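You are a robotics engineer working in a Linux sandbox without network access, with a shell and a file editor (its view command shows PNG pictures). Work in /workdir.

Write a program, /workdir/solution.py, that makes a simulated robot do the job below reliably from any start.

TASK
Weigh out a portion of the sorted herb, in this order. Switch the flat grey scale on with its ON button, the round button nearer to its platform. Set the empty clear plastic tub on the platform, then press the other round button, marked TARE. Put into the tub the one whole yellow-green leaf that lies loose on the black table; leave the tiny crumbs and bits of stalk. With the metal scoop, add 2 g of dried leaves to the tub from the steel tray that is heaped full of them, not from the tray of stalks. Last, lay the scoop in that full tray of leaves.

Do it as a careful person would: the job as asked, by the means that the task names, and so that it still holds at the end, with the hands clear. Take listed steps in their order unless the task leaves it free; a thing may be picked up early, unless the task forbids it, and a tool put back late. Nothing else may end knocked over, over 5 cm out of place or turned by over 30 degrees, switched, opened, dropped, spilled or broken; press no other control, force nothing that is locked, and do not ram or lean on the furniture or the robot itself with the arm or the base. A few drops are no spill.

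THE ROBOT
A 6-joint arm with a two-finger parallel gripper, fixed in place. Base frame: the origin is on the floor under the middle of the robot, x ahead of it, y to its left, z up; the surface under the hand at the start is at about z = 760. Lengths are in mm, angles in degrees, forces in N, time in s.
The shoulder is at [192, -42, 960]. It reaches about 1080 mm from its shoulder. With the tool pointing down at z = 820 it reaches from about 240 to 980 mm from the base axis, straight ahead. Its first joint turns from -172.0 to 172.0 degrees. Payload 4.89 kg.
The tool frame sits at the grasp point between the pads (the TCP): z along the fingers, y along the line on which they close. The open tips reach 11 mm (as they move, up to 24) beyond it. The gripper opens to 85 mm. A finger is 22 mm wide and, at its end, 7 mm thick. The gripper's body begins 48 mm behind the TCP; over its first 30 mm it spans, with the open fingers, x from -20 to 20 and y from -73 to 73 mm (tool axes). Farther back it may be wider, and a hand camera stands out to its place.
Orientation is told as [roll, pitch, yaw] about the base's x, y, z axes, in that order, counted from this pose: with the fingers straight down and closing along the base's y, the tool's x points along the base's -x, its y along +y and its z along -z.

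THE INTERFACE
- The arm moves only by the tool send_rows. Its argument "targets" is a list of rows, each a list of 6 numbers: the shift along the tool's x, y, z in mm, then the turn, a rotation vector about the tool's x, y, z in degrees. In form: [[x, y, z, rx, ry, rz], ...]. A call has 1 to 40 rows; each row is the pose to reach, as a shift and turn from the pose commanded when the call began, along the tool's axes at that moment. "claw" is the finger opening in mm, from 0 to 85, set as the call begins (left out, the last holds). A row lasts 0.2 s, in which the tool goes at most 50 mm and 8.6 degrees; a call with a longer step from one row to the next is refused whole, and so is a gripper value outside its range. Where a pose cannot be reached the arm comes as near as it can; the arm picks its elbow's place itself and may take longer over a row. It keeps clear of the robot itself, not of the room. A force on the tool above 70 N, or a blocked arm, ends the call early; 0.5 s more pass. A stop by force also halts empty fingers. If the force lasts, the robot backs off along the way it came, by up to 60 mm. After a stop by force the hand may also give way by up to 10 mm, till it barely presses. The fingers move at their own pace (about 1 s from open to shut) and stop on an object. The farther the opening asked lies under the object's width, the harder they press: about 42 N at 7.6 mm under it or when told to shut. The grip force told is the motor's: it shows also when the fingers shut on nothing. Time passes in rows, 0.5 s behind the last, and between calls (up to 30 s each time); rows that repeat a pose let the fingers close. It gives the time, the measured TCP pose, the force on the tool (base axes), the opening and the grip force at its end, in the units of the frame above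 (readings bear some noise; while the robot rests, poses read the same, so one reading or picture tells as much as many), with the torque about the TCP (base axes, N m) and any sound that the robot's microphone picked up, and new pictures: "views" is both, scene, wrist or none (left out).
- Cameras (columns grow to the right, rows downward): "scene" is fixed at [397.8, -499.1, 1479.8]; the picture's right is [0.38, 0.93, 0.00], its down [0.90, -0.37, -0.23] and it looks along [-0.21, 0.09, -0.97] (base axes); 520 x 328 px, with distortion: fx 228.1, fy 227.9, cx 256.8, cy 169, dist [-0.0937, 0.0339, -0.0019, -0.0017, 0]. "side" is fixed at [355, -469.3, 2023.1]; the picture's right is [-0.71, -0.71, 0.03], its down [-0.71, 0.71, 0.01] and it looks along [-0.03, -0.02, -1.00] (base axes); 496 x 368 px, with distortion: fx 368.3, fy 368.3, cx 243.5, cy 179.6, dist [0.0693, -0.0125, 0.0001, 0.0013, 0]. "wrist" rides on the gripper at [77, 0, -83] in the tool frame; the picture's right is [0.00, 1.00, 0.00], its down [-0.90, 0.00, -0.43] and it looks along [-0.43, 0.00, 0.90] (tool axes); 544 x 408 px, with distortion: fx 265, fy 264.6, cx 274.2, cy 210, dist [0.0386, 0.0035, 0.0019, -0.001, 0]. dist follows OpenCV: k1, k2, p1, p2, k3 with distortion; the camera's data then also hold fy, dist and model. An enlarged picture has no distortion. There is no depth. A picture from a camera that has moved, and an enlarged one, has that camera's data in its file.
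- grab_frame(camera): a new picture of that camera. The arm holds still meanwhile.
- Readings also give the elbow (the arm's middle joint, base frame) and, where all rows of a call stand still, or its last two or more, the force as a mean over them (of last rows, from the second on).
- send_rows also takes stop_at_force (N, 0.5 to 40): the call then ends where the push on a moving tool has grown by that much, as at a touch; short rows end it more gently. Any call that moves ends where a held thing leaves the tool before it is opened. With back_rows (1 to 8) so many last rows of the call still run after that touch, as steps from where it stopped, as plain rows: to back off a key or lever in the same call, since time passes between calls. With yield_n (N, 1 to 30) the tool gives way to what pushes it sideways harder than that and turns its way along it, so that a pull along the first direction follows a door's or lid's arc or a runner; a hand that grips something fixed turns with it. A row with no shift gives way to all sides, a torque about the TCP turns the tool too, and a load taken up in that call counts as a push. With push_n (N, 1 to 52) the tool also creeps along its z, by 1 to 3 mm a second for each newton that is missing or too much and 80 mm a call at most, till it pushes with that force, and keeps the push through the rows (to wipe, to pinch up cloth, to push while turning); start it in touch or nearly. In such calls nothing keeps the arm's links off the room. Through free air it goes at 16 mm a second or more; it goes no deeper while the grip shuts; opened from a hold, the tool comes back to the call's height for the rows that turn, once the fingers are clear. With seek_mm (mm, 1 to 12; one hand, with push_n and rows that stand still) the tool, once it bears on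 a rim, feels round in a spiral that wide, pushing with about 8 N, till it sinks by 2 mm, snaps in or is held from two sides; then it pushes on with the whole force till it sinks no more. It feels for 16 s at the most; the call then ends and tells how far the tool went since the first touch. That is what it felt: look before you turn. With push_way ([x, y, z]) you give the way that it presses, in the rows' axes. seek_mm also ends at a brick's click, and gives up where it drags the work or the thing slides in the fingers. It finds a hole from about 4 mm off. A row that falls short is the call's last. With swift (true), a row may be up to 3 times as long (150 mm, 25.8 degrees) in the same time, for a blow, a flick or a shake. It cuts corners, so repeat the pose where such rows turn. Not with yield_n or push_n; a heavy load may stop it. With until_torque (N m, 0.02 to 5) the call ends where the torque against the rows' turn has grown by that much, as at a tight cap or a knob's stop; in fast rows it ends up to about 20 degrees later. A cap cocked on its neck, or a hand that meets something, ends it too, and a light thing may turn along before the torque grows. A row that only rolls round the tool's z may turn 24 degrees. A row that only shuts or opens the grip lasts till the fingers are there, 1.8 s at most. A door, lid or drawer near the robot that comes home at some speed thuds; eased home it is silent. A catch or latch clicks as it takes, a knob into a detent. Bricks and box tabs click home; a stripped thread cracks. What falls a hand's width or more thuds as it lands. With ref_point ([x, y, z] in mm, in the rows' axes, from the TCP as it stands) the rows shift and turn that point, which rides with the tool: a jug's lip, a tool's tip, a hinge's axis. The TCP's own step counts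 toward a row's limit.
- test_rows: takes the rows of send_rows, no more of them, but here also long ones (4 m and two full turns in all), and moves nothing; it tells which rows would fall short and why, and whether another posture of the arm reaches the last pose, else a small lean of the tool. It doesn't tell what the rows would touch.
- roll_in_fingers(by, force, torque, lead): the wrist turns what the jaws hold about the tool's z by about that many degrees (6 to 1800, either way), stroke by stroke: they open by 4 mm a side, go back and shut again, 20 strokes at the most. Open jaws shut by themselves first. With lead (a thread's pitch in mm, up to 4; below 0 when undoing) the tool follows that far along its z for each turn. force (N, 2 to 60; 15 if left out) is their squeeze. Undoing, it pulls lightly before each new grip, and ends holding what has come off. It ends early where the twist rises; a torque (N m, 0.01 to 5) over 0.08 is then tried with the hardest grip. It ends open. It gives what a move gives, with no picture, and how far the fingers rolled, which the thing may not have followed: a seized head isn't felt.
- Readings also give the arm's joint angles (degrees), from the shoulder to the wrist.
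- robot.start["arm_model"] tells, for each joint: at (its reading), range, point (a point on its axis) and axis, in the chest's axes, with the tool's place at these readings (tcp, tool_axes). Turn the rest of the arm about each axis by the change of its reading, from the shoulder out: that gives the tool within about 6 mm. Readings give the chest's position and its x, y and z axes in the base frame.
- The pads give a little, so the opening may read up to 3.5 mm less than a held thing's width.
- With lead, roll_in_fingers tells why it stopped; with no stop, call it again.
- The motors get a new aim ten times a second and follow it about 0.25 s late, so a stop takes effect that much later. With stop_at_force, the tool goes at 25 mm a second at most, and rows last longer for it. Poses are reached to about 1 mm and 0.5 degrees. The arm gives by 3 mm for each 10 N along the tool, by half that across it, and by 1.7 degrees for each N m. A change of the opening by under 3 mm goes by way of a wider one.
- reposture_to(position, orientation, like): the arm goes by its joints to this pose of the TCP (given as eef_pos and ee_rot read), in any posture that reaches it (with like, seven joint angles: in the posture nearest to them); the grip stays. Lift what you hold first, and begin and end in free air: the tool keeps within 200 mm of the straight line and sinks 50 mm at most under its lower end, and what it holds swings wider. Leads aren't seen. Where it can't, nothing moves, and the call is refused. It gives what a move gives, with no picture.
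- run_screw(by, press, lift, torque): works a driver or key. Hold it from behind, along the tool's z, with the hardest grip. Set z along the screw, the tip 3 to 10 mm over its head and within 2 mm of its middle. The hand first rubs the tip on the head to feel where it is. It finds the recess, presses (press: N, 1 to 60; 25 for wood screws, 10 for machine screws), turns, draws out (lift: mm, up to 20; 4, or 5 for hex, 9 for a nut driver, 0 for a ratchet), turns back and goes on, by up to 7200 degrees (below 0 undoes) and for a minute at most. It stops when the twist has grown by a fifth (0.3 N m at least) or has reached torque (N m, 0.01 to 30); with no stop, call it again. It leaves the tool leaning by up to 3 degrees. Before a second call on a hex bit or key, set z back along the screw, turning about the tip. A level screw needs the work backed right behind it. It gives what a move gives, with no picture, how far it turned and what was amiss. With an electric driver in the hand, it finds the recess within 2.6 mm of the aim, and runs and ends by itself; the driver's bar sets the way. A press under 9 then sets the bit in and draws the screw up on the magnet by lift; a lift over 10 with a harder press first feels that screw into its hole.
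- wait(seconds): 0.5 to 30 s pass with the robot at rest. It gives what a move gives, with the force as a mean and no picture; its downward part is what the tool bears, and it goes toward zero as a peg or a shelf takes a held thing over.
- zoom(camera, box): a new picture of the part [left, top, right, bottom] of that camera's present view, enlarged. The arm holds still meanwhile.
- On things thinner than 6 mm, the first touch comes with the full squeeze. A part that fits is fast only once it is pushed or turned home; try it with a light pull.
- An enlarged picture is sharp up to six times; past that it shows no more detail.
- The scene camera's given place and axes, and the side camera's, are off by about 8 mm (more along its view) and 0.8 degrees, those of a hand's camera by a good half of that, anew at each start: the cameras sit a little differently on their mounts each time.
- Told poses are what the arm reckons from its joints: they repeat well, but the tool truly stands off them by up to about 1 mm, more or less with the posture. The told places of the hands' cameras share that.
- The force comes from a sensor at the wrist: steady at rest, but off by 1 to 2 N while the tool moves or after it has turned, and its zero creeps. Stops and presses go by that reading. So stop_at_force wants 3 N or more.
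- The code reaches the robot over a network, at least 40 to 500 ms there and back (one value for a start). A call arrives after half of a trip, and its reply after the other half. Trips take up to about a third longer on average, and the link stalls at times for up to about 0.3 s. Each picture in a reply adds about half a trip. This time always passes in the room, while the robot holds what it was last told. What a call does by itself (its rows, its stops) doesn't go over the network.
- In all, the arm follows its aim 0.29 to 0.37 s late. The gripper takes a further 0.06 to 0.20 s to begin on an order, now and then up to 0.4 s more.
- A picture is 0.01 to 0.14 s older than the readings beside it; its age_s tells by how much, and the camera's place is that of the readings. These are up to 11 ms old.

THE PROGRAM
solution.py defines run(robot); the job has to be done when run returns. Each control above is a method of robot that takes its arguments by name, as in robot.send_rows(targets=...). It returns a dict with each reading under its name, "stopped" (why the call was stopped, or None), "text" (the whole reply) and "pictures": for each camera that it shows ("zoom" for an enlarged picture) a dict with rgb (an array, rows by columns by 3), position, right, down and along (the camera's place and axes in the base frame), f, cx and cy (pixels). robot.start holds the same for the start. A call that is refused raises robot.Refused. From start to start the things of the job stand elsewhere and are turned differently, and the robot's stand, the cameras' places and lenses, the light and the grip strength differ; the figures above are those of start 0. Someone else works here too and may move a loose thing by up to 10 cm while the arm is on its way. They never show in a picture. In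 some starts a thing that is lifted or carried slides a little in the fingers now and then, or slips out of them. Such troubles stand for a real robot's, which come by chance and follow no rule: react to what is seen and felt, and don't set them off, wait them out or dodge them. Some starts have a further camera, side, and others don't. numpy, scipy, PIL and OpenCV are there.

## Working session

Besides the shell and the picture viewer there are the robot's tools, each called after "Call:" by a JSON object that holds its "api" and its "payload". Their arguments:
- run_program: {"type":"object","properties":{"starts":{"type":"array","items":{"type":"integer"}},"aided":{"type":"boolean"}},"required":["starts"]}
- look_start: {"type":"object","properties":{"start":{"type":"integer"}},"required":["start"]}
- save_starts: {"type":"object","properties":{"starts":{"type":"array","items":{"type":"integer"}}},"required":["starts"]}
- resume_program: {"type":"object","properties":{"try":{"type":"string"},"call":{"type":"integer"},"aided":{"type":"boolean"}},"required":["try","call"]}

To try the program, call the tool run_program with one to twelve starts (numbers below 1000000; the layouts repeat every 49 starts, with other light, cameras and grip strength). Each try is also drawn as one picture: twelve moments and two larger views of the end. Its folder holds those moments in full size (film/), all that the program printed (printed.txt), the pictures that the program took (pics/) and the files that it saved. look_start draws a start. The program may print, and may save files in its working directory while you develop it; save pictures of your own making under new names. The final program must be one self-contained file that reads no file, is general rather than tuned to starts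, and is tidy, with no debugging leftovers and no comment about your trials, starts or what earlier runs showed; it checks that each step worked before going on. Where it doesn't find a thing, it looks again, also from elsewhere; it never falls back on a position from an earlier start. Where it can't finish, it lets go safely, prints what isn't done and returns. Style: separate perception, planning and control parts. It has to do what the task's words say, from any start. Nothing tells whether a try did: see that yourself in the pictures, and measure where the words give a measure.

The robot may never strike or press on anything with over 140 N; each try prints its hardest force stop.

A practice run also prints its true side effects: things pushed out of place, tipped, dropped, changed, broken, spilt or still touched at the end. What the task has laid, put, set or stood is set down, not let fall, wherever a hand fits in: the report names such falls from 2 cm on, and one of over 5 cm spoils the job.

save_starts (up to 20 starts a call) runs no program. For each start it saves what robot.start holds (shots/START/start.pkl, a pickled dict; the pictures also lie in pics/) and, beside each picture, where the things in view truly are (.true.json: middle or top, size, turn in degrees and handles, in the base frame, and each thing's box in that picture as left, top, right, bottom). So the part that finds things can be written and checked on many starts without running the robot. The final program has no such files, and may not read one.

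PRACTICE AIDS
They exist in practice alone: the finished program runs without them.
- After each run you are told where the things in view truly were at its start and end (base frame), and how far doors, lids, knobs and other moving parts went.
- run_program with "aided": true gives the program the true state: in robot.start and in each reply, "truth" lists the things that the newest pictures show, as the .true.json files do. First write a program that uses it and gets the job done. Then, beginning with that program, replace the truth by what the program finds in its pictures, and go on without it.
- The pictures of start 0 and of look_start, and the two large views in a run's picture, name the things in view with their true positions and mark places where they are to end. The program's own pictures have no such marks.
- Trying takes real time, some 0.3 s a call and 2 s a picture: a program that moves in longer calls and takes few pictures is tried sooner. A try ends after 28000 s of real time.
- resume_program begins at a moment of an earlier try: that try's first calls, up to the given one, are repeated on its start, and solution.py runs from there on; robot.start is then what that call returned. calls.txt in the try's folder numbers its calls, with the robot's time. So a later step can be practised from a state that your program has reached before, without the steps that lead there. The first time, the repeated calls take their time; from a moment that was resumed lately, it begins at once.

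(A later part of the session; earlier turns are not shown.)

```bash
cd /workdir && cat src/d_planning.py src/e_control.py
```

```text
# ======================================================================================================
# Planning
# ======================================================================================================

def twist_between(begin, end):
    """The turn about the vertical from one pose to another, the short way round."""
    quaternion = Rotation.from_matrix(end.axes @ begin.axes.T).as_quat()
    return wrap(2 * np.degrees(np.arctan2(quaternion[2], quaternion[3])))


def glide(begin, end, speed=45.0, spin=8.0, pivot=(0, 0, 0), long_way=False, ease=False):
    """Poses after `begin` up to `end`, `speed` mm and `spin` degrees apart; the tool's `pivot` goes straight."""
    twist = twist_between(begin, end)
    swing = Rotation.from_matrix(turn("z", -twist) @ end.axes @ begin.axes.T).as_rotvec()
    if long_way:
        twist -= np.copysign(360.0, twist)
    first, last = begin.at(pivot), end.at(pivot)
    angle = np.hypot(twist, np.degrees(np.linalg.norm(swing)))
    way = np.linalg.norm(last - first) + np.radians(angle) * np.linalg.norm(pivot)
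    count = max(1, int(np.ceil(max(way / speed, angle / spin) * (np.pi / 2 if ease else 1))))
    parts = np.arange(1, count + 1) / count
    poses = []
    for part in (1 - np.cos(np.pi * parts)) / 2 if ease else parts:
        axes = turn("z", twist * part) @ Rotation.from_rotvec(swing * part).as_matrix() @ begin.axes
        poses.append(Pose(first + (last - first) * part - axes @ pivot, axes))
    return poses


def sketch(begin, end, long_way=False):
    """A way in few poses, enough to test it."""
    return glide(begin, end, speed=250, spin=35, long_way=long_way)


def viewpoints(point, heading, distance):
    """Tool poses from which the hand's camera sees a point above the fingers, the most wanted first."""
    sight = turn("y", -12.5) @ UP
    for swerve in (0, 30, -30, 60, -60):
        for lean in (12.5, 0, -12, -25):
            axes = tool_axes(heading + swerve, lean)
            yield Pose(point - axes @ (sight * distance + LENS_IN_TOOL), axes)


@dataclass
class Block:
    """The room that a thing takes up above the table, in its own frame; with a wall it is open inside."""
    place: Place
    x: tuple
    y: tuple
    height: float
    rounding: float = 10.0
    wall: float = np.inf

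    def beside(self, points):
        """How far points lie outside the footprint."""
        local = Place(self.place.x, self.place.y, yaw=self.place.yaw).local(points)
        beyond = np.abs(local[..., :2] - [np.mean(self.x), np.mean(self.y)])
        beyond -= np.array([np.ptp(self.x), np.ptp(self.y)]) / 2 - self.rounding
        return np.linalg.norm(np.maximum(beyond, 0), axis=-1) + np.minimum(beyond.max(axis=-1), 0) - self.rounding

    def gaps(self, points):
        beside = self.beside(points)
        return np.maximum.reduce([beside, -beside - self.wall, points[..., 2] - TABLE_Z - self.height])


def clearance(points, blocks):
    return min((float(block.gaps(points).min()) for block in blocks), default=np.inf)


def scale_block(scale):
    return Block(scale, (-148, 85), (-83, 83), PLATFORM_HEIGHT)


def tub_block(tub):
    return Block(tub, (-74, 74), (-94, 94), tub.z - TABLE_Z + TUB_HEIGHT, 24, wall=12)


def tray_block(tray):
    return Block(tray, (-160, 160), (-113, 113), 45, 30, wall=17)


def scoop_blocks(scoop):
    return [Block(scoop, (0, 102), (-30, 30), 35), Block(scoop, (-67, 0), (-11, 11), 33)]


def hand_points(opening):
    """Points on the outside of the gripper and its camera, in the tool frame."""
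    half = opening / 2
    depths, thick = (-200, -100, -71, -27, 2, 24), (50, 45, 20, 17, 11, 11)
    wide = (50, 50, 71, half + 33, half + 15, half + 7)
    rings = [box_corners(np.interp(z, depths, thick) * np.linspace(-1, 1, 3),
                         np.interp(z, depths, wide) * np.linspace(-1, 1, 9), (z,)) for z in range(24, -201, -8)]
    return np.vstack(rings + [box_corners((50, 75, 100), (-30, 0, 30), (-68, -105))])


class Jaws(NamedTuple):
    """Openings of the fingers: to get round a thing, to squeeze it, and between which it is held well."""
    wide: float
    asked: float
    least: float
    most: float


ON_TUB_WALL = Jaws(38, 0, 2, 14)
ACROSS_LEAF, ALONG_LEAF = Jaws(43, 20, 24.7, 28), Jaws(62, 40, 42.2, 46)
ON_HANDLE, ON_BOWL = Jaws(34, 0, 12, 24), Jaws(78, 0, 50, 66)


def above_table(pose, jaws, gap):
    """The pose, raised where need be so that the closed fingers keep a gap to the table."""
    half = jaws.least / 2 + 7
    tips = pose.at(box_corners((-11, 11), (-half, half), (finger_reach(jaws.least),)))
    return pose.shifted(UP * max(TABLE_Z + gap - tips[:, 2].min(), 0))


@dataclass
class Grasp:
    """How to take a thing, and where to carry it. One that is not final only readies it for another."""
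    pose: Pose
    jaws: Jaws
    back: np.ndarray
    onward: list
    cost: float = 0.0
    final: bool = True

    def backed(self, distance):
        return self.pose.shifted(self.back * distance)

    @property
    def overhead(self):
        return Pose(self.pose.position + UP * 150, tool_axes(heading_of(self.pose.axes[:, 0])))

    @property
    def path(self):
        """The whole way, with a turn to either side that keeps it off the ends of the wrist's range."""
        turned = [Pose(self.pose.position, turn("z", angle) @ self.pose.axes) for angle in (-7, 7)]
        return [self.overhead, self.backed(110)] + turned + self.onward

    def following(self, old, new):
        """The same grasp on a thing that has been seen a little off its old place."""
        change = Place(*new.origin, new.yaw).pose @ Place(*old.origin, old.yaw).pose.inverse
        return replace(self, pose=change @ self.pose, back=change.axes @ self.back)


def cheapest_first(grasps):
    return sorted(grasps, key=lambda grasp: grasp.cost)


def tub_grasps(tub, scale):
    """Pinches of a wall of the tub, each with the way to the platform; walls toward the robot come first."""
    grasps = []
    for wall in (0, 90, 180, 270):
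        grip = toward(wall) * (TUB_HALF[wall // 90 % 2] - 3.3) + UP * TUB_HEIGHT
        for side in (-1, 1):
            hold = Pose(grip, tool_axes(wall + 90 * side, 0, 13 * side))
            pose = tub.pose @ hold
            for yaw in (scale.yaw, scale.yaw + 180):
                goal = Place(scale.x, scale.y, TABLE_Z + PLATFORM_HEIGHT, yaw).pose @ hold
                above = goal.shifted(UP * 22)
                lifted = Pose(np.r_[pose.position[:2], max(above.position[2], pose.position[2] + 25)], pose.axes)
                cost = (scale.local(pose.position)[0] + 0.3 * scale.local(goal.position)[0]
                        + 0.4 * abs(wrap(yaw - tub.yaw)) + 20 * (wall % 180 > 0) + 5 * side)
                onward = [lifted] + sketch(lifted, above) + [goal]
                grasps.append(Grasp(pose, ON_TUB_WALL, -pose.axes[:, 2], onward, cost))
    return cheapest_first(grasps)


def free_spot(scale):
    """Open table beside the scale, where the scoop can be turned round or laid down."""
    return Place(*scale.at([-50, 280, 0])[:2], TABLE_Z + SCOOP_DEPTH, scale.yaw + 90)


def leaf_pinches():
    """Each pinch is (jaws, skew, lean, offset, cost). The slanting ones only turn the leaf on the table."""
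    for about in (0, 180):
        for skew, lean, offset in product((0, 12, -12), (0, 10, -10, 20, -20), (0, 5, -5, 9, -9)):
            yield ACROSS_LEAF, about + skew, lean, offset, abs(skew) + 1.2 * abs(lean) + 3 * abs(offset)
        for skew, offset in product((0, 8, -8), (0, 6, -6)):
            yield ALONG_LEAF, about + 90 + skew, 0, offset, 45 + 2 * abs(skew) + 3 * abs(offset)
        for skew, lean, offset in product((25, -25, 40, -40, 55, -55), (0, 15, -15), (0, 7, -7)):
            span = np.hypot(LEAF_WIDTH * np.cos(np.radians(skew)), LEAF_LENGTH * np.sin(np.radians(skew)))
            yield Jaws(span + 16, LEAF_WIDTH + 1, LEAF_WIDTH, 85), about + skew, lean, offset, 150 + abs(lean)


def leaf_grasps(leaf, tub, blocks, failed):
    """Pinches of the leaf, each with the way into the tub; kinds that have `failed` before come later."""
    away = toward(heading_of(leaf.origin - tub.origin)) * (20 if tub_block(tub).beside(leaf.origin) < 40 else 0)
    over_rim = tub.z - TABLE_Z + TUB_HEIGHT + 10
    grasps = []
    for jaws, skew, lean, offset, cost in leaf_pinches():
        heading = leaf.yaw + skew
        axes, spot = tool_axes(heading, lean), leaf.origin + toward(heading) * offset
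        pose = above_table(Pose(spot - axes @ [-0.35 * lean, 0, 22], axes), jaws, 3)
        room = clearance(pose.at(hand_points(jaws.wide)), blocks)
        if room <= 1:
            continue
        onward = [pose.shifted(away + UP * 15), pose.shifted(away + UP * over_rim)]
        final = jaws in (ACROSS_LEAF, ALONG_LEAF)
        if final:
            across = (tub.at([0, -22, 0]) - spot) * [1, 1, 0]
            onward += [pose.shifted(across + UP * over_rim), pose.shifted(across + UP * (over_rim - 46))]
        cost += 12 * max(0, 6 - room) + 0.05 * abs(wrap(heading - tub.yaw - 150)) + 50 * failed.count(jaws)
        grasps.append(Grasp(pose, jaws, -axes[:, 2], onward, cost, final))
    return cheapest_first(grasps)[:40]


WORKING_LEAN = 42.0


def handle_grip(scoop, lean, skew, tilt, raised):
    """The tool's pose on the scoop's handle, just behind the back plate."""
    behind = 5 + 23.5 * abs(np.sin(np.radians(lean))) + 11 * np.cos(np.radians(lean))
    frame = turn("ZYX", [scoop.yaw + skew, scoop.pitch, tilt])
    spot = scoop.at([-behind, 0, SCOOP_NECK[2]]) + (6 + raised) * frame[:, 2]
    return above_table(Pose(spot, frame @ tool_axes(0, lean)), ON_HANDLE, 2)


def bowl_grip(scoop, along, about):
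    """The tool's pose straight over the two rims of the scoop's bowl."""
    frame = turn("ZYX", [scoop.yaw, scoop.pitch, wrap(scoop.roll, 180)])
    return above_table(Pose(scoop.at([along, 0, 0]) + 7 * frame[:, 2], frame @ tool_axes(about)), ON_BOWL, 4)


def working_grip(scoop, skew=0.0):
    """The tool's pose square on the rims at the back of the bowl, leaning along the handle, which lies under it."""
    frame = turn("ZYX", [scoop.yaw + skew, scoop.pitch, np.clip(wrap(scoop.roll), -15, 15)])
    return above_table(Pose(scoop.at([11, 0, -3]), frame @ tool_axes(0, WORKING_LEAN)), ON_BOWL, 1.5)


def scoop_grips(scoop):
    """Each grip is (pose, jaws, cost). Only the working grip, which costs least, can dig."""
    upturned = abs(wrap(scoop.roll)) > 90
    if abs(wrap(scoop.roll)) < 23 and -22 < scoop.pitch < 10:
        for skew in (0, 5, -5):
            yield working_grip(scoop, skew), ON_BOWL, 4 * abs(skew)
    for skew, raised in product((0, 6, -6, 12, -12), (0, 6, 12)):
        for lean, tilt, cost in ((0, 0, 200), (0, 20, 250), (0, -20, 250), (-20, 0, 300)):
            yield handle_grip(scoop, lean, skew, tilt, raised), ON_HANDLE, cost + 3 * abs(skew) + 12 * raised
    if abs(wrap(scoop.roll, 180)) < 45:
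        for (along, cost), about in product(((24, 0), (40, 20), (10, 30)), (0, 180)):
            yield bowl_grip(scoop, along, about), ON_BOWL, (330 if upturned else 150) + cost + about / 4


def scoop_grasps(scoop, scale, blocks):
    """Grips on the scoop, each with the way to open table: the one to work with, else one to move it first."""
    def stays_over_bench(pose):
        wrist = pose.at([0, 0, -300])
        from_scale = np.linalg.norm(scale.local(wrist)[:2])
        return from_scale < max(460, scoop.distance(scale) + 60) and np.hypot(*wrist[:2]) > 300

    solids = [replace(block, wall=np.inf) for block in blocks]
    grasps = []
    for pose, jaws, cost in scoop_grips(scoop):
        room = clearance(pose.at(hand_points(jaws.wide)), blocks)
        if room <= 0:
            continue
        flat = replace(scoop, pitch=0, roll=0)
        parked = free_spot(scale).pose @ flat.pose.inverse @ pose
        held = np.vstack([(pose.inverse @ scoop.pose).at(SCOOP_POINTS), hand_points(jaws.most)])
        for long_way in (False, True):
            for lift in (25, 50, 85):
                lifted = pose.shifted(UP * lift)
                above = parked.shifted(UP * (lift + max(pose.position[2] - parked.position[2], 0)))
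                way = glide(lifted, above, 30, 12, long_way=long_way)
                if lift == 85 or min(clearance(step.at(held), solids) for step in [lifted] + way) > 12:
                    break
            if all(stays_over_bench(step) for step in [lifted] + way):
                grasps.append(Grasp(pose, jaws, UP, [lifted] + sketch(lifted, above, long_way),
                                    cost + 30 * max(0, 7 - room) + 10 * long_way, final=cost < 100))
    return cheapest_first(grasps)


def rolling_over(scale):
    """From an upright grip on the handle: the hand rolls so far that an upturned scoop tips onto its bowl."""
    spot = scale.at([-130, 260, 0])
    rolled = tool_axes(scale.yaw + 90, 0, 75)
    return [Pose(spot + UP * 110, tool_axes(scale.yaw + 90)), Pose(spot + UP * 110, rolled),
            Pose(spot + UP * 56, rolled)]


def points_ahead(hold):
    """Whether the scoop points away from the hand's camera side and is right side up, as in the working grip."""
    return angle_between(hold.axes, turn("y", -WORKING_LEAN) @ turn("x", 180)) < 70


def sits_well(hold):
    """Whether the scoop is near enough to the working grip. One that has rolled far would soon spring out."""
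    roll, pitch, yaw = Rotation.from_matrix(hold.axes).as_euler("xyz", degrees=True)
    gripped_at = hold.inverse.position
    return abs(wrap(roll - 180)) < 20 and 18 < -pitch < 56 and abs(yaw) < 12 and gripped_at[0] > 0 and gripped_at[2] < 12


class Scooping:
    """Ways for the tool that holds the scoop, told by where the scoop's lip is and how far it points down."""

    DIG_HEADING, EMPTY_HEADING = 70.0, 165.0
    POUR_HEADINGS = (115.0, 130.0, 100.0)
    LEAN_RANGE = (-72.0, 50.0)

    def __init__(self, hold):
        self.lip = hold.at(SCOOP_LIP)
        self.lean = float(np.degrees(np.arctan2(hold.axes[2, 0], hold.axes[0, 0])))

    def pose(self, frame, lip, pitch, heading):
        axes = tool_axes(frame.yaw + heading, np.clip(self.lean - pitch, *self.LEAN_RANGE))
        return Pose(frame.at(lip) - axes @ self.lip, axes)

    def through(self, begin, frame, *legs):
        """Each leg is (lip, pitch, heading, mm a row)."""
        poses = [begin]
        for lip, pitch, heading, speed in legs:
            poses += glide(poses[-1], self.pose(frame, lip, pitch, heading), speed, min(7.0, 1.5 + speed / 4),
                           self.lip, ease=speed > 30)
        return poses[1:]

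    def over_tray(self, begin, tray, side=0):
        """To the place above the heap; from low down, first straight up to above the tray's rim."""
        lip = tray.local(begin.at(self.lip))
        rising = [(np.r_[lip[:2], 75], -5, heading_of(begin.axes[:, 0]) - tray.yaw, 20)] * bool(lip[2] < 60)
        return self.through(begin, tray, *rising, ([-50 + 15 * side, 30, 105], -5, self.DIG_HEADING, 25))

    def dig(self, begin, tray, spot, stroke, height):
        """Down to `height` in the heap, `stroke` mm along through it to a spot, and up with the bowl level."""
        def leg(part, height, pitch, speed):
            return np.r_[spot, height] + toward(self.DIG_HEADING) * stroke * part, pitch, self.DIG_HEADING, speed

        return self.through(begin, tray, leg(-0.8, 95, 20, 30), leg(-0.8, 46, 35, 20), leg(-0.55, height, 35, 5),
                            leg(0, height, 30, 7), leg(0.2, 55, 0, 6), ([-50, 35, 100], -15, self.DIG_HEADING, 20))

    def empty(self, begin, tray):
        """Tips the bowl out over the heap, with the hand swung toward the robot and away from the tall jar."""
        return self.through(begin, tray, ([-50, -25, 70], self.lean - 5, 80, 22),
                            ([-50, -25, 62], self.lean + 25, self.EMPTY_HEADING, 22),
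                            ([-40, -25, 62], 120, self.EMPTY_HEADING, 22))

    def come_up(self, begin, tray):
        return self.through(begin, tray, ([-50, -25, 62], self.lean + 25, self.EMPTY_HEADING, 22),
                            ([-50, -25, 70], self.lean - 5, 80, 22))

    def hover(self, begin, scale, speed):
        """Level over the tub, where the camera sees the display beside the scoop."""
        return self.through(begin, scale, ([0, 15, 115], -3, 88, speed))

    def tip_out(self, begin, scale, heading):
        """Tips the bowl past upright, with its lip just over the middle of the tub."""
        return self.through(begin, scale, ([0, 12, 88], 35, heading, 22), ([0, 7, 72], 65, heading, 22),
                            ([0, 0, 72], 112, heading, 22))

    def tip_back(self, begin, scale, heading):
        return self.through(begin, scale, ([0, 12, 92], 45, heading, 25))

    def park(self, begin, scale):
        """Up clear of things, then over to the free spot and down to just above the table."""
        here, spot = scale.local(begin.at(self.lip)), np.array([-50, 380, 42])
        height = here[2] if np.linalg.norm(here[:2] - spot[:2]) < 60 else max(here[2], 110)
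        rising = glide(begin, begin.shifted(UP * (height - here[2])), 20)
        return rising + self.through(rising[-1], scale, (np.r_[spot[:2], height], 0, 90, 25), (spot, 0, 90, 15))

    def lay(self, begin, tray):
        """Level over the heap, with the handle and the fingers inside the tray's rim."""
        return self.through(begin, tray, ([55, 42, 105], 0, 30, 35), ([55, 42, 48], 0, 30, 20))


def shaking(pose, size):
    """To and fro along the level line in which the scoop points."""
    offset = toward(heading_of(pose.axes[:, 1]) + 90) * size
    return [pose.shifted(offset * sign) for sign in (1, -1, 1, -1, 1, -1, 0)]


def thickest_spot(points, avoid):
    """Where points lie closest together, at least a hand's pinch away from a spot if that can be."""
    points = points[::7]
    if not len(points):
        raise StepFailed("no leaves were seen in the tub")
    apart = np.linalg.norm(points[:, None] - points, axis=2)
    clear = np.linalg.norm(points - avoid, axis=1).clip(max=42)
    return points[np.argmax((apart < 13).sum(axis=1) + 10 * clear)]


def pinch_in_tub(tub, spot):
    """The tool's pose just over the tub's floor for a pinch at a spot; the fingers close along the tub."""
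    x, y = np.clip(tub.local(spot)[:2], (-42, -32), (42, 32))
    return Pose(tub.at([x, y, 36]), tool_axes(tub.yaw + 180))


class Portion:
    """Tells how much may still be added. Loads are known by the area that they cover on the scoop.

    The display rounds to whole grams and shows anything under two as zero, so it hides how near the goal is.
    """

    GRAMS = 2
    LEAST_AREA_PER_GRAM = 1050.0
    SMALL_LOAD = 500.0

    def __init__(self):
        self.most_in_tub = 0.15

    def add(self, load):
        self.most_in_tub += load / self.LEAST_AREA_PER_GRAM

    def note(self, shown):
        self.most_in_tub = float(np.clip(self.most_in_tub, shown - 0.5, max(shown, 1) + 0.5))

    @property
    def largest_load(self):
        return (self.GRAMS + 0.4 - self.most_in_tub) * self.LEAST_AREA_PER_GRAM

    @property
    def has_room(self):
        return self.largest_load > self.SMALL_LOAD


def dig_for(load):
    """The stroke and the height of the lip with which a dig takes up somewhat less than a load."""
    sizes = (0, 500, 950, 2350)
    return float(np.interp(load, sizes, (6, 8, 10, 45))), float(np.interp(load, sizes, (26, 20, 13, 12)))


# ======================================================================================================
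# Control
# ======================================================================================================

class StepFailed(Exception):
    """A step of the job could not be brought to its end."""


class Mishap(Exception):
    """A try at a step went wrong; the step may be tried again."""


class FellShort(Mishap):
    """The arm could not reach a pose."""


class Arm:
    """Moves the tool between poses in the base frame and keeps track of the commanded pose."""

    MAX_ROWS = 40

    def __init__(self, robot):
        self.robot = robot
        self.reply = robot.start
        self.pose = pose_of(robot.start)
        self.holding = False

    @property
    def width(self):
        return self.reply["width"]

    def _rows(self, poses):
        relative = [self.pose.inverse @ pose for pose in poses]
        return np.array([np.r_[step.position, Rotation.from_matrix(step.axes).as_rotvec(degrees=True)]
                         for step in relative])

    def can_follow(self, poses):
        """The test takes a row's turn as it is written, so turns are counted on past half a circle."""
        rows, last = self._rows(poses), np.zeros(3)
        for row in rows:
            axis = row[3:] / max(np.linalg.norm(row[3:]), 1e-9)
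            row[3:] += 360 * axis * np.round((last - row[3:]) @ axis / 360)
            last = row[3:]
        try:
            return "would fall short" not in self.robot.test_rows(targets=rows.tolist())["text"]
        except self.robot.Refused:
            return False

    def way_round(self, goal, *onward):
        """Whether the arm must turn the long way round to a pose and go on from there; None if it cannot."""
        for long_way in (False, True) if abs(twist_between(self.pose, goal)) > 10 else (False,):
            if self.can_follow(sketch(self.pose, goal, long_way) + list(onward)):
                return long_way
        return None

    def follow(self, poses, views=None, **options):
        """Runs through the poses. Returns False if a touch that was asked for ends the way early."""
        for first in range(0, len(poses), self.MAX_ROWS):
            batch = poses[first:first + self.MAX_ROWS]
            if views and first + self.MAX_ROWS >= len(poses):
                options["views"] = views
            begin, self.reply = self.pose, self.robot.send_rows(targets=self._rows(batch).tolist(), **options)
            self.pose = pose_of(self.reply)
            why = self.reply["stopped"]
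            if why and "left the tool" in why:
                self.lose_hold()
            if why and "stop_at_force" in options:
                if "row's line" in why:
                    self.pose = self._nearest_on([begin] + batch)
                return False
            if why:
                raise Mishap(why)
            if "out of reach" in self.reply["text"]:
                raise FellShort("a pose was out of reach")
            astray = (np.linalg.norm(self.pose.position - batch[-1].position) > 2
                      or angle_between(self.pose.axes, batch[-1].axes) > 1)
            if not astray or np.linalg.norm(self.reply["wrist_force"]) > 4:
                self.pose = batch[-1]
        return True

    def lose_hold(self):
        self.holding = False
        raise Mishap("what the fingers held slipped out of them")

    def _nearest_on(self, path):
        nearest = []
        for begin, end in zip(path, path[1:]):
            step = end.position - begin.position
            part = np.clip((self.pose.position - begin.position) @ step / max(step @ step, 1e-9), 0, 1)
            nearest.append(Pose(begin.position + step * part, end.axes))
        return min(nearest, key=lambda pose: np.linalg.norm(pose.position - self.pose.position))

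    def move(self, *goals, speed=45.0, spin=8.0, **options):
        poses = [self.pose]
        for goal in goals:
            poses += glide(poses[-1], goal, speed, spin)
        return self.follow(poses[1:], **options)

    def travel(self, goal, *onward, **options):
        """Goes through free air to a pose from which `onward` can follow; returns False if there is no way."""
        begin, long_way = self.pose, self.way_round(goal, *onward)
        try:
            return long_way is not None and self.follow(glide(begin, goal, long_way=long_way), **options)
        except FellShort:
            self.follow(glide(self.pose, begin, long_way=long_way and self.way_round(begin)))
            return False

    def shift(self, offset, **options):
        return self.move(self.pose.shifted(offset), **options)

    def rise_to(self, height, **options):
        if self.pose.position[2] < height:
            self.shift(UP * (height - self.pose.position[2]), **options)

    def touch(self, offset, force, speed=2.0):
        """Moves slowly by at most `offset`; returns whether the tool met something."""
        return not self.shift(offset, speed=speed, stop_at_force=force)

    def grip(self, opening):
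        self.follow([self.pose] * 2, claw=opening)
        return self.width

    def pause(self, seconds):
        self.reply = self.robot.wait(seconds=seconds)


class Eye:
    """The camera on the hand."""

    def __init__(self, arm):
        self.arm = arm
        self.mount = np.zeros(6)

    def _view(self, picture):
        return View(picture, pose_of(self.arm.reply), self.arm.width, self.mount)

    def view(self):
        """The picture that came with the last move, or else a new one."""
        picture = self.arm.reply["pictures"].get("wrist")
        return self._view(picture) if picture else self.fresh_view()

    def fresh_view(self):
        return self._view(self.arm.robot.grab_frame(camera="wrist")["pictures"]["wrist"])

    def enlarged(self, view, point, half):
        """A new, enlarged picture of what lies within `half` mm of a point in the present view."""
        middle, extent = view.project(point), np.array([4 / 3, 1]) * half / view.mm_per_pixel(point)
        box = np.r_[np.clip(middle - extent, 0, view.size - 40), np.clip(middle + extent, 40, view.size)]
        return self._view(self.arm.robot.zoom(camera="wrist", box=[int(edge) for edge in box])["pictures"]["zoom"])

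    def look_at(self, point, heading, distance, **options):
        """Brings the camera over a point and returns the view; None if the arm gets nowhere near."""
        self.arm.rise_to(TABLE_Z + 130)
        for pose in viewpoints(point, heading, distance):
            if self.arm.travel(pose, views="wrist", **options):
                return self.view()
        return None
```

```bash
cd /workdir && cat src/f_job.py src/g_run.py
```

```text
# ======================================================================================================
# The job
# ======================================================================================================

TRIES = 8
MOST_LOADS = 16
BENCH = ([-90, -250, 0], [-90, 90, 0], [-90, 380, 0], [-90, -450, 0], [60, 200, 0])
DIG_SPOTS = ([-55, 15], [-10, 15], [-95, 20], [-35, 45], [-80, 45])


class Bench:
    """What is known of the things on the table, and the looks that keep it up to date."""

    def __init__(self, eye):
        self.eye = eye
        self.scale = self.tub = self.leaf = self.scoop = self.grey = None
        self.trays = []
        self.scoop_astray = False

    @property
    def tray(self):
        return self.trays[0]

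    def blocks(self):
        tub = [tub_block(self.tub)] if self.tub else []
        return [scale_block(self.scale)] + [tray_block(tray) for tray in self.trays] + tub

    def taken(self, point):
        return any(block.beside(point) < 0 for block in self.blocks())

    def survey(self, start):
        self.eye.arm.rise_to(TABLE_Z + 360)
        if not any(self.study_scale(guess) for guess in self.scale_guesses(start)):
            raise StepFailed("the scale was not found")
        self.seek_trays()

    def scale_guesses(self, start):
        """Places at which the scale may be: from the fixed cameras, then from looking round with the hand."""
        views = [View(picture) for name, picture in start["pictures"].items() if name != "wrist"]
        ahead = heading_of(self.eye.arm.pose.position)
        guesses = [find_scale(view, view.on_table(), 750) for view in views + [self.eye.view()]]
        yield from best_first(guess for guess in guesses if guess)
        for swerve in (0, -30, 30, -60, 55):
            view = self.eye.look_at(toward(ahead + swerve) * 520 + UP * TABLE_Z, ahead + swerve + 180, 480)
            guess = view and find_scale(view, view.on_table(), 500)
            if guess:
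                yield guess

    def study_scale(self, scale):
        """Looks at the scale from three sides, which also shows how the hand's camera sits on its mount."""
        views = []
        for heading, distance in ((180, 450), (270, 320), (180, 320), (90, 320), (90, 230)):
            view = self.eye.look_at(scale.at([-31, 0, 0]), scale.yaw + heading, distance)
            found = view and find_scale(view, scale, 130)
            if found:
                views, scale = views + [view] if found.distance(scale) < 30 else [view], found
            elif not views:
                return False
        mount, scale = calibrate(views, scale)
        if len(views) < 3 or scale.score < 0.5:
            return False
        self.eye.mount, self.scale, self.grey = mount, scale, platform_colour(views, scale)
        return True

    def seek_trays(self):
        for spot, heading in (([170, 200, 0], 180), ([170, 300, 0], 150), ([170, 0, 0], 180), ([0, 0, 0], 180)):
            view = self.eye.look_at(self.scale.at(spot), self.scale.yaw + heading, 470)
            trays = find_trays(view, self.grey) if view else []
            if trays and trays[0].score > 0.7:
                self.trays = [tray.turned_like(self.scale) for tray in trays]
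                return
        raise StepFailed("the tray of leaves was not found")

    def sweep(self):
        for heading in (180, 130, 230):
            for spot in BENCH:
                view = self.eye.look_at(self.scale.at(spot), self.scale.yaw + heading, 480, claw=85)
                if view:
                    yield view

    def seek(self, name, find, last):
        """Finds a thing from close above: where it was last seen, else anywhere on the bench."""
        def confirmed(place):
            for heading in (180, 130):
                view = self.eye.look_at(np.r_[place.origin[:2], TABLE_Z], self.scale.yaw + heading, 320, claw=85)
                found = view and find(view, place, 170)
                if found:
                    return found
            return None

        place = last and confirmed(last)
        if place:
            return place
        for view in self.sweep():
            place = find(view, view.on_table(), 350)
            place = place and confirmed(place)
            if place:
                return place
        raise StepFailed(f"the {name} was not found")

    def find_leaf(self, view, near, reach):
        leaf = find_leaf(view, near, reach, self.grey)
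        return None if leaf is None or self.taken(leaf.origin) else leaf

    def find_scoop(self, view, near, reach):
        return find_scoop(view, near, reach, self.taken)

    def study_scoop(self, near):
        """Looks from three sides for the scoop near a place, however it lies there."""
        for half, reach in ((190, 170), (125, 70)):
            spot, views = np.r_[near.at([20, 0, 0])[:2], TABLE_Z + 30], []
            for heading, side in ((180, 180), (120, 60), (120, 300)):
                view = self.eye.look_at(spot + toward(self.scale.yaw + side) * 45, self.scale.yaw + heading, 330,
                                        claw=85)
                if view:
                    views.append(self.eye.enlarged(view, spot, half).dim_plants(self.grey))
            near = find_fallen_scoop(views, near, reach) if views else None
            if near is None:
                return None
        return accepted([near], 0.48)

    def seek_scoop(self, last):
        """Finds the scoop; one that has fallen or been tipped over need not lie flat on the table."""
        if not self.scoop_astray:
            with suppress(StepFailed):
                self.scoop = self.seek("scoop", self.find_scoop, last)
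                return self.scoop
        spots = ([0, 0, 0], [100, 200, 0], [220, 290, 0], [-80, 280, 0], [0, -190, 0], [230, 40, 0], [-200, 80, 0])
        places = sorted((Place(*self.scale.at(spot)) for spot in spots), key=(last or self.scale).distance)
        for near in [last] * bool(last) + places:
            scoop = self.study_scoop(near)
            if scoop:
                self.scoop, self.scoop_astray = scoop, not lies_flat(scoop) or self.taken(scoop.origin)
                return scoop
        raise StepFailed("the scoop was not found")

    def follow_scoop(self, view, near, reach):
        seen = None if self.scoop_astray else self.find_scoop(view, near, reach)
        return seen or accepted([refine([view.dim_plants(self.grey)], SCOOP, near, (5, 3, 2, 1.5))], 0.45)

    def check_scale(self, view):
        if not display_in_place(view, self.scale):
            self.scale = self.seek("scale", find_scale, self.scale)
            raise Mishap("the scale was not where it had been")

    def tub_is_on_platform(self):
        offset = self.scale.local(self.tub.origin)
        return (np.abs(offset[:2]).max() < 10 and abs(offset[2] - PLATFORM_HEIGHT) < 6
                and abs(wrap(self.tub.yaw - self.scale.yaw, 180)) < 7)

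    def herb_in_tub(self):
        view = self.eye.look_at(self.tub.origin, self.scale.yaw + 90, 280, claw=85)
        if view is None:
            raise StepFailed("the tub is out of reach")
        return herb_in_tub(self.eye.enlarged(view, self.tub.origin, 110), self.tub, self.grey)

    def reading_in(self, view):
        return read_display(self.eye.enlarged(view, self.scale.at(DISPLAY_MIDDLE), 62), self.scale)

    def reading(self, view=None):
        """What the display shows, in the given view if that can be, else from right above it."""
        for heading in (None, 90, 140, 200):
            if heading:
                view = self.eye.look_at(self.scale.at(DISPLAY_MIDDLE), self.scale.yaw + heading, 300)
                if view and not display_in_place(view, self.scale):
                    self.scale = find_scale(view, self.scale, 130) or self.scale
            shown = self.reading_in(view) if view else None
            if shown is not None:
                return shown
        raise StepFailed("the display could not be read")


class Job:
    """The steps of the job. Each ends only when it has been seen to hold."""

    def __init__(self, robot):
        self.start = robot.start
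        self.arm = Arm(robot)
        self.eye = Eye(self.arm)
        self.bench = Bench(self.eye)
        self.portion = Portion()
        self.hold = self.leaf_in_tub = None
        self.digs = 0

    @property
    def steps(self):
        return (("finding the scale and the trays", self.survey),
                ("switching the scale on", self.switch_on),
                ("setting the tub on the platform", self.place_tub),
                ("taring", self.tare),
                ("putting the whole leaf into the tub", self.add_leaf),
                ("adding 2 g of dried leaves", self.add_herb),
                ("laying the scoop in the tray", self.lay_scoop),
                ("checking the portion at the end", self.check_portion))

    # ---- handling --------------------------------------------------------------------------------------

    def attempt(self, action, tries=TRIES):
        """Repeats an action until it reports that it has been done."""
        reason = "it did not hold"
        for _ in range(tries):
            try:
                if action():
                    return
            except Mishap as mishap:
                reason = str(mishap)
                self.let_go()
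        raise StepFailed(reason)

    def let_go(self):
        """Sets down what the hand may hold and takes the hand up and clear."""
        with suppress(Mishap):
            if self.arm.holding and self.hold and points_ahead(self.hold):
                self.arm.follow(self.scooping.park(self.arm.pose, self.bench.scale))
        with suppress(Mishap):
            if self.arm.holding:
                self.arm.touch(UP * (TABLE_Z - self.arm.pose.position[2]), 3, speed=4)
        self.release(max(self.arm.width + 14, 30))
        self.arm.rise_to(TABLE_Z + 150, speed=20)

    def take_hold(self, jaws, name):
        if not jaws.least < self.arm.grip(jaws.asked) < jaws.most:
            raise Mishap(f"the fingers did not get a good hold of the {name}")
        self.arm.holding = True

    def release(self, opening):
        if self.hold:
            self.bench.scoop = Place.of(self.arm.pose @ self.hold)
            self.bench.scoop_astray |= not self.arm.holding
        self.arm.holding, self.hold = False, None
        self.arm.grip(min(opening, 85))

    def close_in(self, name, find, place, plan, seek):
        """Brings the open fingers round a thing, watching it all the way. Returns the grasp and its place."""
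        unseen = 0
        for _ in range(2 * TRIES):
            self.arm.rise_to(TABLE_Z + 120, speed=25)
            grasp = next((grasp for grasp in plan(place) if self.arm.travel(*grasp.path, claw=grasp.jaws.wide)), None)
            if grasp is None:
                raise StepFailed(f"there is no way to grip the {name}")
            for distance, leeway, swerve in ((110, 8, 8), (45, 4, 8), (0, 4, 20)):
                guard = {} if distance > 100 else dict(speed=10, stop_at_force=5)
                arrived = self.arm.move(grasp.backed(distance), views="wrist", **guard)
                seen = find(self.eye.view(), place, 130)
                if seen is None and unseen >= 2 and arrived:
                    continue
                if not (seen and arrived and seen.distance(place) < leeway and abs(wrap(seen.yaw - place.yaw)) < swerve):
                    break
                grasp, place = grasp.following(place, seen), seen
            else:
                return grasp, place
            self.arm.move(grasp.backed(110), speed=20)
            seen = seek(seen or place)
            unseen, place = (unseen + 1 if seen.distance(place) < 4 else 0), seen
        raise Mishap(f"the fingers did not get round the {name}")

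    def approach(self, name, find, place, plan):
        return self.close_in(name, find, place, plan, lambda last: self.bench.seek(name, find, last))

    def press(self, button):
        """Presses a button of the scale with shut fingers; returns the view from above it afterwards."""
        def over(height):
            return Pose(self.bench.scale.at(button) + UP * (24 + height), tool_axes(self.bench.scale.yaw + 90))

        self.arm.rise_to(TABLE_Z + 120)
        if not self.arm.travel(over(100), claw=0, views="wrist"):
            raise StepFailed("the button is out of reach")
        self.bench.check_scale(self.eye.view())
        self.arm.move(over(12), speed=25, views="wrist")
        self.bench.check_scale(self.eye.view())
        self.arm.touch(-UP * 19, 6)
        self.arm.move(over(100), speed=25, views="wrist")
        return self.eye.view()

    # ---- the scale, the tub and the leaf ---------------------------------------------------------------

    def survey(self):
        self.bench.survey(self.start)

    def switch_on(self):
        def once():
            if self.bench.reading() != BLANK:
                return True
            view = self.press(ON_BUTTON)
            self.arm.pause(1.0)
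            return self.bench.reading(view) != BLANK

        self.attempt(once)

    def place_tub(self):
        bench = self.bench

        def once():
            bench.tub = bench.seek("tub", find_tub, bench.tub)
            if bench.tub_is_on_platform():
                bench.tub = bench.tub.turned_like(bench.scale)
                return True
            grasp, bench.tub = self.approach("tub", find_tub, bench.tub, lambda tub: tub_grasps(tub, bench.scale))
            self.take_hold(grasp.jaws, "tub")
            self.arm.move(grasp.onward[0], speed=15)
            self.arm.move(*grasp.onward[1:-1], speed=25, spin=6)
            bench.tub = Place(bench.scale.x, bench.scale.y, yaw=bench.scale.yaw)
            self.arm.touch(-UP * 28, 3)
            self.release(30)
            self.arm.shift(-self.arm.pose.axes[:, 2] * 70, speed=15)
            return False

        self.attempt(once)

    def tare(self):
        def once():
            view = self.press(TARE_BUTTON)
            for _ in range(3):
                self.arm.pause(1.0)
                if self.bench.reading(view) == 0:
                    return True
                view = self.eye.view()
            return False

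        if self.bench.reading() in (BLANK, 0):
            raise StepFailed("the scale does not show the tub's weight")
        self.attempt(once)

    def add_leaf(self):
        bench, failed = self.bench, []

        def plan(leaf):
            return leaf_grasps(leaf, bench.tub, bench.blocks() + scoop_blocks(bench.scoop), failed)

        def once():
            if failed:
                self.place_tub()
                covered = bench.herb_in_tub()
                if len(covered) > 300:
                    self.leaf_in_tub = bench.tub.local(covered.mean(axis=0))
                    return True
            bench.leaf = bench.seek("leaf", bench.find_leaf, bench.leaf)
            grasp, bench.leaf = self.approach("leaf", bench.find_leaf, bench.leaf, plan)
            failed.append(grasp.jaws)
            self.arm.touch(-UP * 12, 4)
            self.arm.shift(UP * (2 if grasp.jaws == ALONG_LEAF else 3))
            if grasp.final:
                self.take_hold(grasp.jaws, "leaf")
                self.arm.move(*grasp.onward[:2], speed=15)
                self.arm.move(*grasp.onward[2:], speed=20)
                self.arm.touch(-UP * 10, 3)
            else:
                self.arm.grip(grasp.jaws.asked)
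            self.release(self.arm.width + 10)
            self.arm.shift(grasp.back * 70, speed=20)
            return False

        bench.scoop = bench.seek("scoop", bench.find_scoop, bench.scoop)
        self.attempt(once, 2 * TRIES)

    # ---- the scoop -------------------------------------------------------------------------------------

    @property
    def scooping(self):
        return Scooping(self.hold)

    def take_scoop(self):
        """Takes the scoop in the working grip and leaves it over the free spot."""
        bench = self.bench

        def plan(scoop):
            return scoop_grasps(scoop, bench.scale, bench.blocks())

        def once():
            grasp, scoop = self.close_in("scoop", bench.follow_scoop, bench.seek_scoop(bench.scoop), plan,
                                         bench.seek_scoop)
            self.hold = self.arm.pose.inverse @ scoop.pose
            self.take_hold(grasp.jaws, "scoop")
            self.arm.move(grasp.onward[0], speed=12)
            if tray_block(bench.tray).beside(scoop.at(SCOOP_LIP)) < -20:
                self.shake(12)
            self.arm.move(*grasp.onward[1:], speed=25, spin=7, views="wrist")
            if grasp.final and self.watch_scoop():
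                return True
            if grasp.jaws == ON_HANDLE and abs(wrap(scoop.roll)) > 110:
                self.turn_scoop_over()
            self.let_go()
            return False

        if self.hold is None:
            self.attempt(once)

    def turn_scoop_over(self):
        upright, rolled, low = rolling_over(self.bench.scale)
        self.arm.move(upright, rolled, low, speed=20, spin=6)
        self.release(40)
        self.arm.shift(toward(self.bench.scale.yaw) * 40, speed=8)
        self.arm.move(rolled.shifted(toward(self.bench.scale.yaw) * 40), upright.shifted(UP * 30), speed=20)

    def watch_scoop(self):
        """Follows how the scoop sits in the fingers. Returns whether it still sits well."""
        if self.arm.width < ON_BOWL.least - 10:
            self.arm.lose_hold()
        seen = scoop_in_hand(self.eye.view(), self.hold)
        self.hold = seen or self.hold
        return bool(seen) and sits_well(seen)

    def view_past_scoop(self):
        view = self.eye.view()
        view.hide((view.tool @ self.hold).at(SCOOP_POINTS))
        return view

    def measure_load(self):
        """The area of the leaves on the scoop, and whether the scoop still sits well."""
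        views = []
        for side in (-1, 1):
            self.arm.follow(self.scooping.over_tray(self.arm.pose, self.bench.tray, side), views="wrist")
            views.append(self.eye.view())
        well = self.watch_scoop()
        return load_area(views, self.hold, self.bench.grey), well

    def shake(self, size):
        self.arm.follow(shaking(self.arm.pose, size), swift=True)

    def reach_tray(self):
        """Brings the held scoop over the tray of leaves and returns that tray."""
        self.arm.follow(self.scooping.over_tray(self.arm.pose, self.bench.tray), views="wrist")
        self.watch_scoop()
        if has_moved(self.view_past_scoop(), TRAY, self.bench.tray):
            self.let_go()
            self.bench.seek_trays()
            raise Mishap("the tray was not where it had been")
        return self.bench.tray

    def load_scoop(self, most):
        """Digs up leaves that cover at most `most` and returns what they cover; None if no dig gave that."""
        tray = self.reach_tray()
        aim = most
        for _ in range(TRIES):
            spot = DIG_SPOTS[self.digs % len(DIG_SPOTS)]
            self.digs += 1
            self.arm.follow(self.scooping.dig(self.arm.pose, tray, spot, *dig_for(aim)))
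            self.shake(15)
            load, well = self.measure_load()
            if well and most / 4 < load <= most:
                return load
            if load > most or not well:
                self.arm.follow(self.scooping.empty(self.arm.pose, tray))
                self.shake(10)
                self.arm.follow(self.scooping.come_up(self.arm.pose, tray))
            if not well:
                raise Mishap("the scoop has slid in the fingers")
            aim = 0.7 * min(aim, most) if load > most else aim + 150
        return None

    def hover(self, speed):
        """Holds the scoop over the tub and sees that all is in place. Returns whether the scoop sits well."""
        self.arm.follow(self.scooping.hover(self.arm.pose, self.bench.scale, speed), views="wrist")
        well = self.watch_scoop()
        if refine([self.view_past_scoop()], TUB, self.bench.tub, (4, 3, 2, 1.5), x=3, y=3, yaw=2).score < 0.42:
            raise Mishap("the tub was not where it had been")
        return well

    def pouring_way(self):
        """The first heading at which the arm can tip the scoop and shake it, and the way there."""
        for heading in Scooping.POUR_HEADINGS:
            way = self.scooping.tip_out(self.arm.pose, self.bench.scale, heading)
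            if self.arm.can_follow(way[::-3][::-1] + shaking(way[-1], 16)[:2]):
                return heading, way
        raise StepFailed("the arm cannot tip the scoop over the tub")

    def pour(self, load):
        """Carries the load to the tub and tips it in. Returns what the display then shows, if it can be read."""
        self.hover(35)
        heading, way = self.pouring_way()
        self.portion.add(load)
        self.arm.follow(way)
        self.shake(10)
        self.arm.follow(self.scooping.tip_back(self.arm.pose, self.bench.scale, heading))
        well = self.hover(25)
        shown = self.bench.reading_in(self.eye.view())
        if not well:
            self.let_go()
        return shown

    def weigh(self):
        """Reads the display with a free hand, after seeing to it that the tub stands alone on the platform."""
        bench = self.bench
        if bench.scoop_astray and scale_block(bench.scale).beside(bench.seek_scoop(bench.scoop).at(SCOOP_POINTS)).min() < 20:
            self.take_scoop()
        self.let_go()
        self.place_tub()
        return bench.reading()

    def take_back(self):
        """Pinches a few dried leaves out of the tub, away from the whole leaf, and returns them to the tray."""
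        bench = self.bench
        spot = thickest_spot(bench.herb_in_tub(), bench.tub.at(self.leaf_in_tub))
        pinch = pinch_in_tub(bench.tub, spot)
        above = pinch.shifted(UP * 55)
        over_tray = Pose(bench.tray.at([-70, 0, 115]), pinch.axes)
        if not self.arm.travel(above, pinch, above, over_tray, claw=32):
            raise StepFailed("the leaves in the tub are out of reach")
        self.arm.move(pinch, speed=15, stop_at_force=3)
        self.arm.touch(-UP * 16, 3)
        self.arm.shift(UP * 4)
        self.arm.grip(0)
        self.arm.move(above, speed=15)
        self.arm.move(over_tray, over_tray.shifted(-UP * 50), speed=25)
        self.release(30)
        self.arm.rise_to(TABLE_Z + 150, speed=20)

    def add_herb(self):
        def once():
            shown = 0 if self.digs == 0 and not self.bench.scoop_astray else None
            for _ in range(MOST_LOADS):
                if shown is None or shown == BLANK or shown > Portion.GRAMS:
                    shown = self.weigh()
                if shown == BLANK:
                    raise StepFailed("the scale has gone off")
                self.portion.note(shown)
                if shown > Portion.GRAMS:
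                    self.take_back()
                    continue
                if shown == Portion.GRAMS and not self.portion.has_room:
                    return True
                self.take_scoop()
                load = self.load_scoop(self.portion.largest_load)
                if load is None and shown == Portion.GRAMS:
                    return True
                if load is None:
                    raise Mishap("the scoop took up no fitting load")
                shown = self.pour(load)
            return False

        self.attempt(once, 2 * TRIES)

    def lay_scoop(self):
        bench = self.bench

        def once():
            self.take_scoop()
            tray = self.reach_tray()
            self.arm.follow(self.scooping.lay(self.arm.pose, tray))
            self.arm.touch(-UP * 32, 4, speed=4)
            self.release(self.arm.width + 14)
            bench.scoop_astray = True
            self.arm.shift(UP * 110, speed=15)
            return tray_block(bench.tray).beside(bench.seek_scoop(bench.scoop).at(SCOOP_POINTS)).max() < 0

        self.attempt(once)

    def check_portion(self):
        self.bench.tub = self.bench.seek("tub", find_tub, self.bench.tub)
        shown = self.bench.reading()
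        if not self.bench.tub_is_on_platform() or shown != Portion.GRAMS:
            raise StepFailed(f"the display shows {shown} g" if shown != Portion.GRAMS else "the tub has shifted")


def run(robot):
    job = Job(robot)
    for number, (_, step) in enumerate(job.steps):
        try:
            step()
        except (StepFailed, Mishap, robot.Refused) as trouble:
            print(f"Stopped: {trouble}. Not done: {'; '.join(name for name, _ in job.steps[number:])}.")
            try:
                job.let_go()
            except (Mishap, robot.Refused) as further:
                print(f"The hand could not be taken clear: {further}.")
            return
    print("Done: the leaf and 2 g of dried leaves are in the tub, and the scoop lies in the tray.")
```

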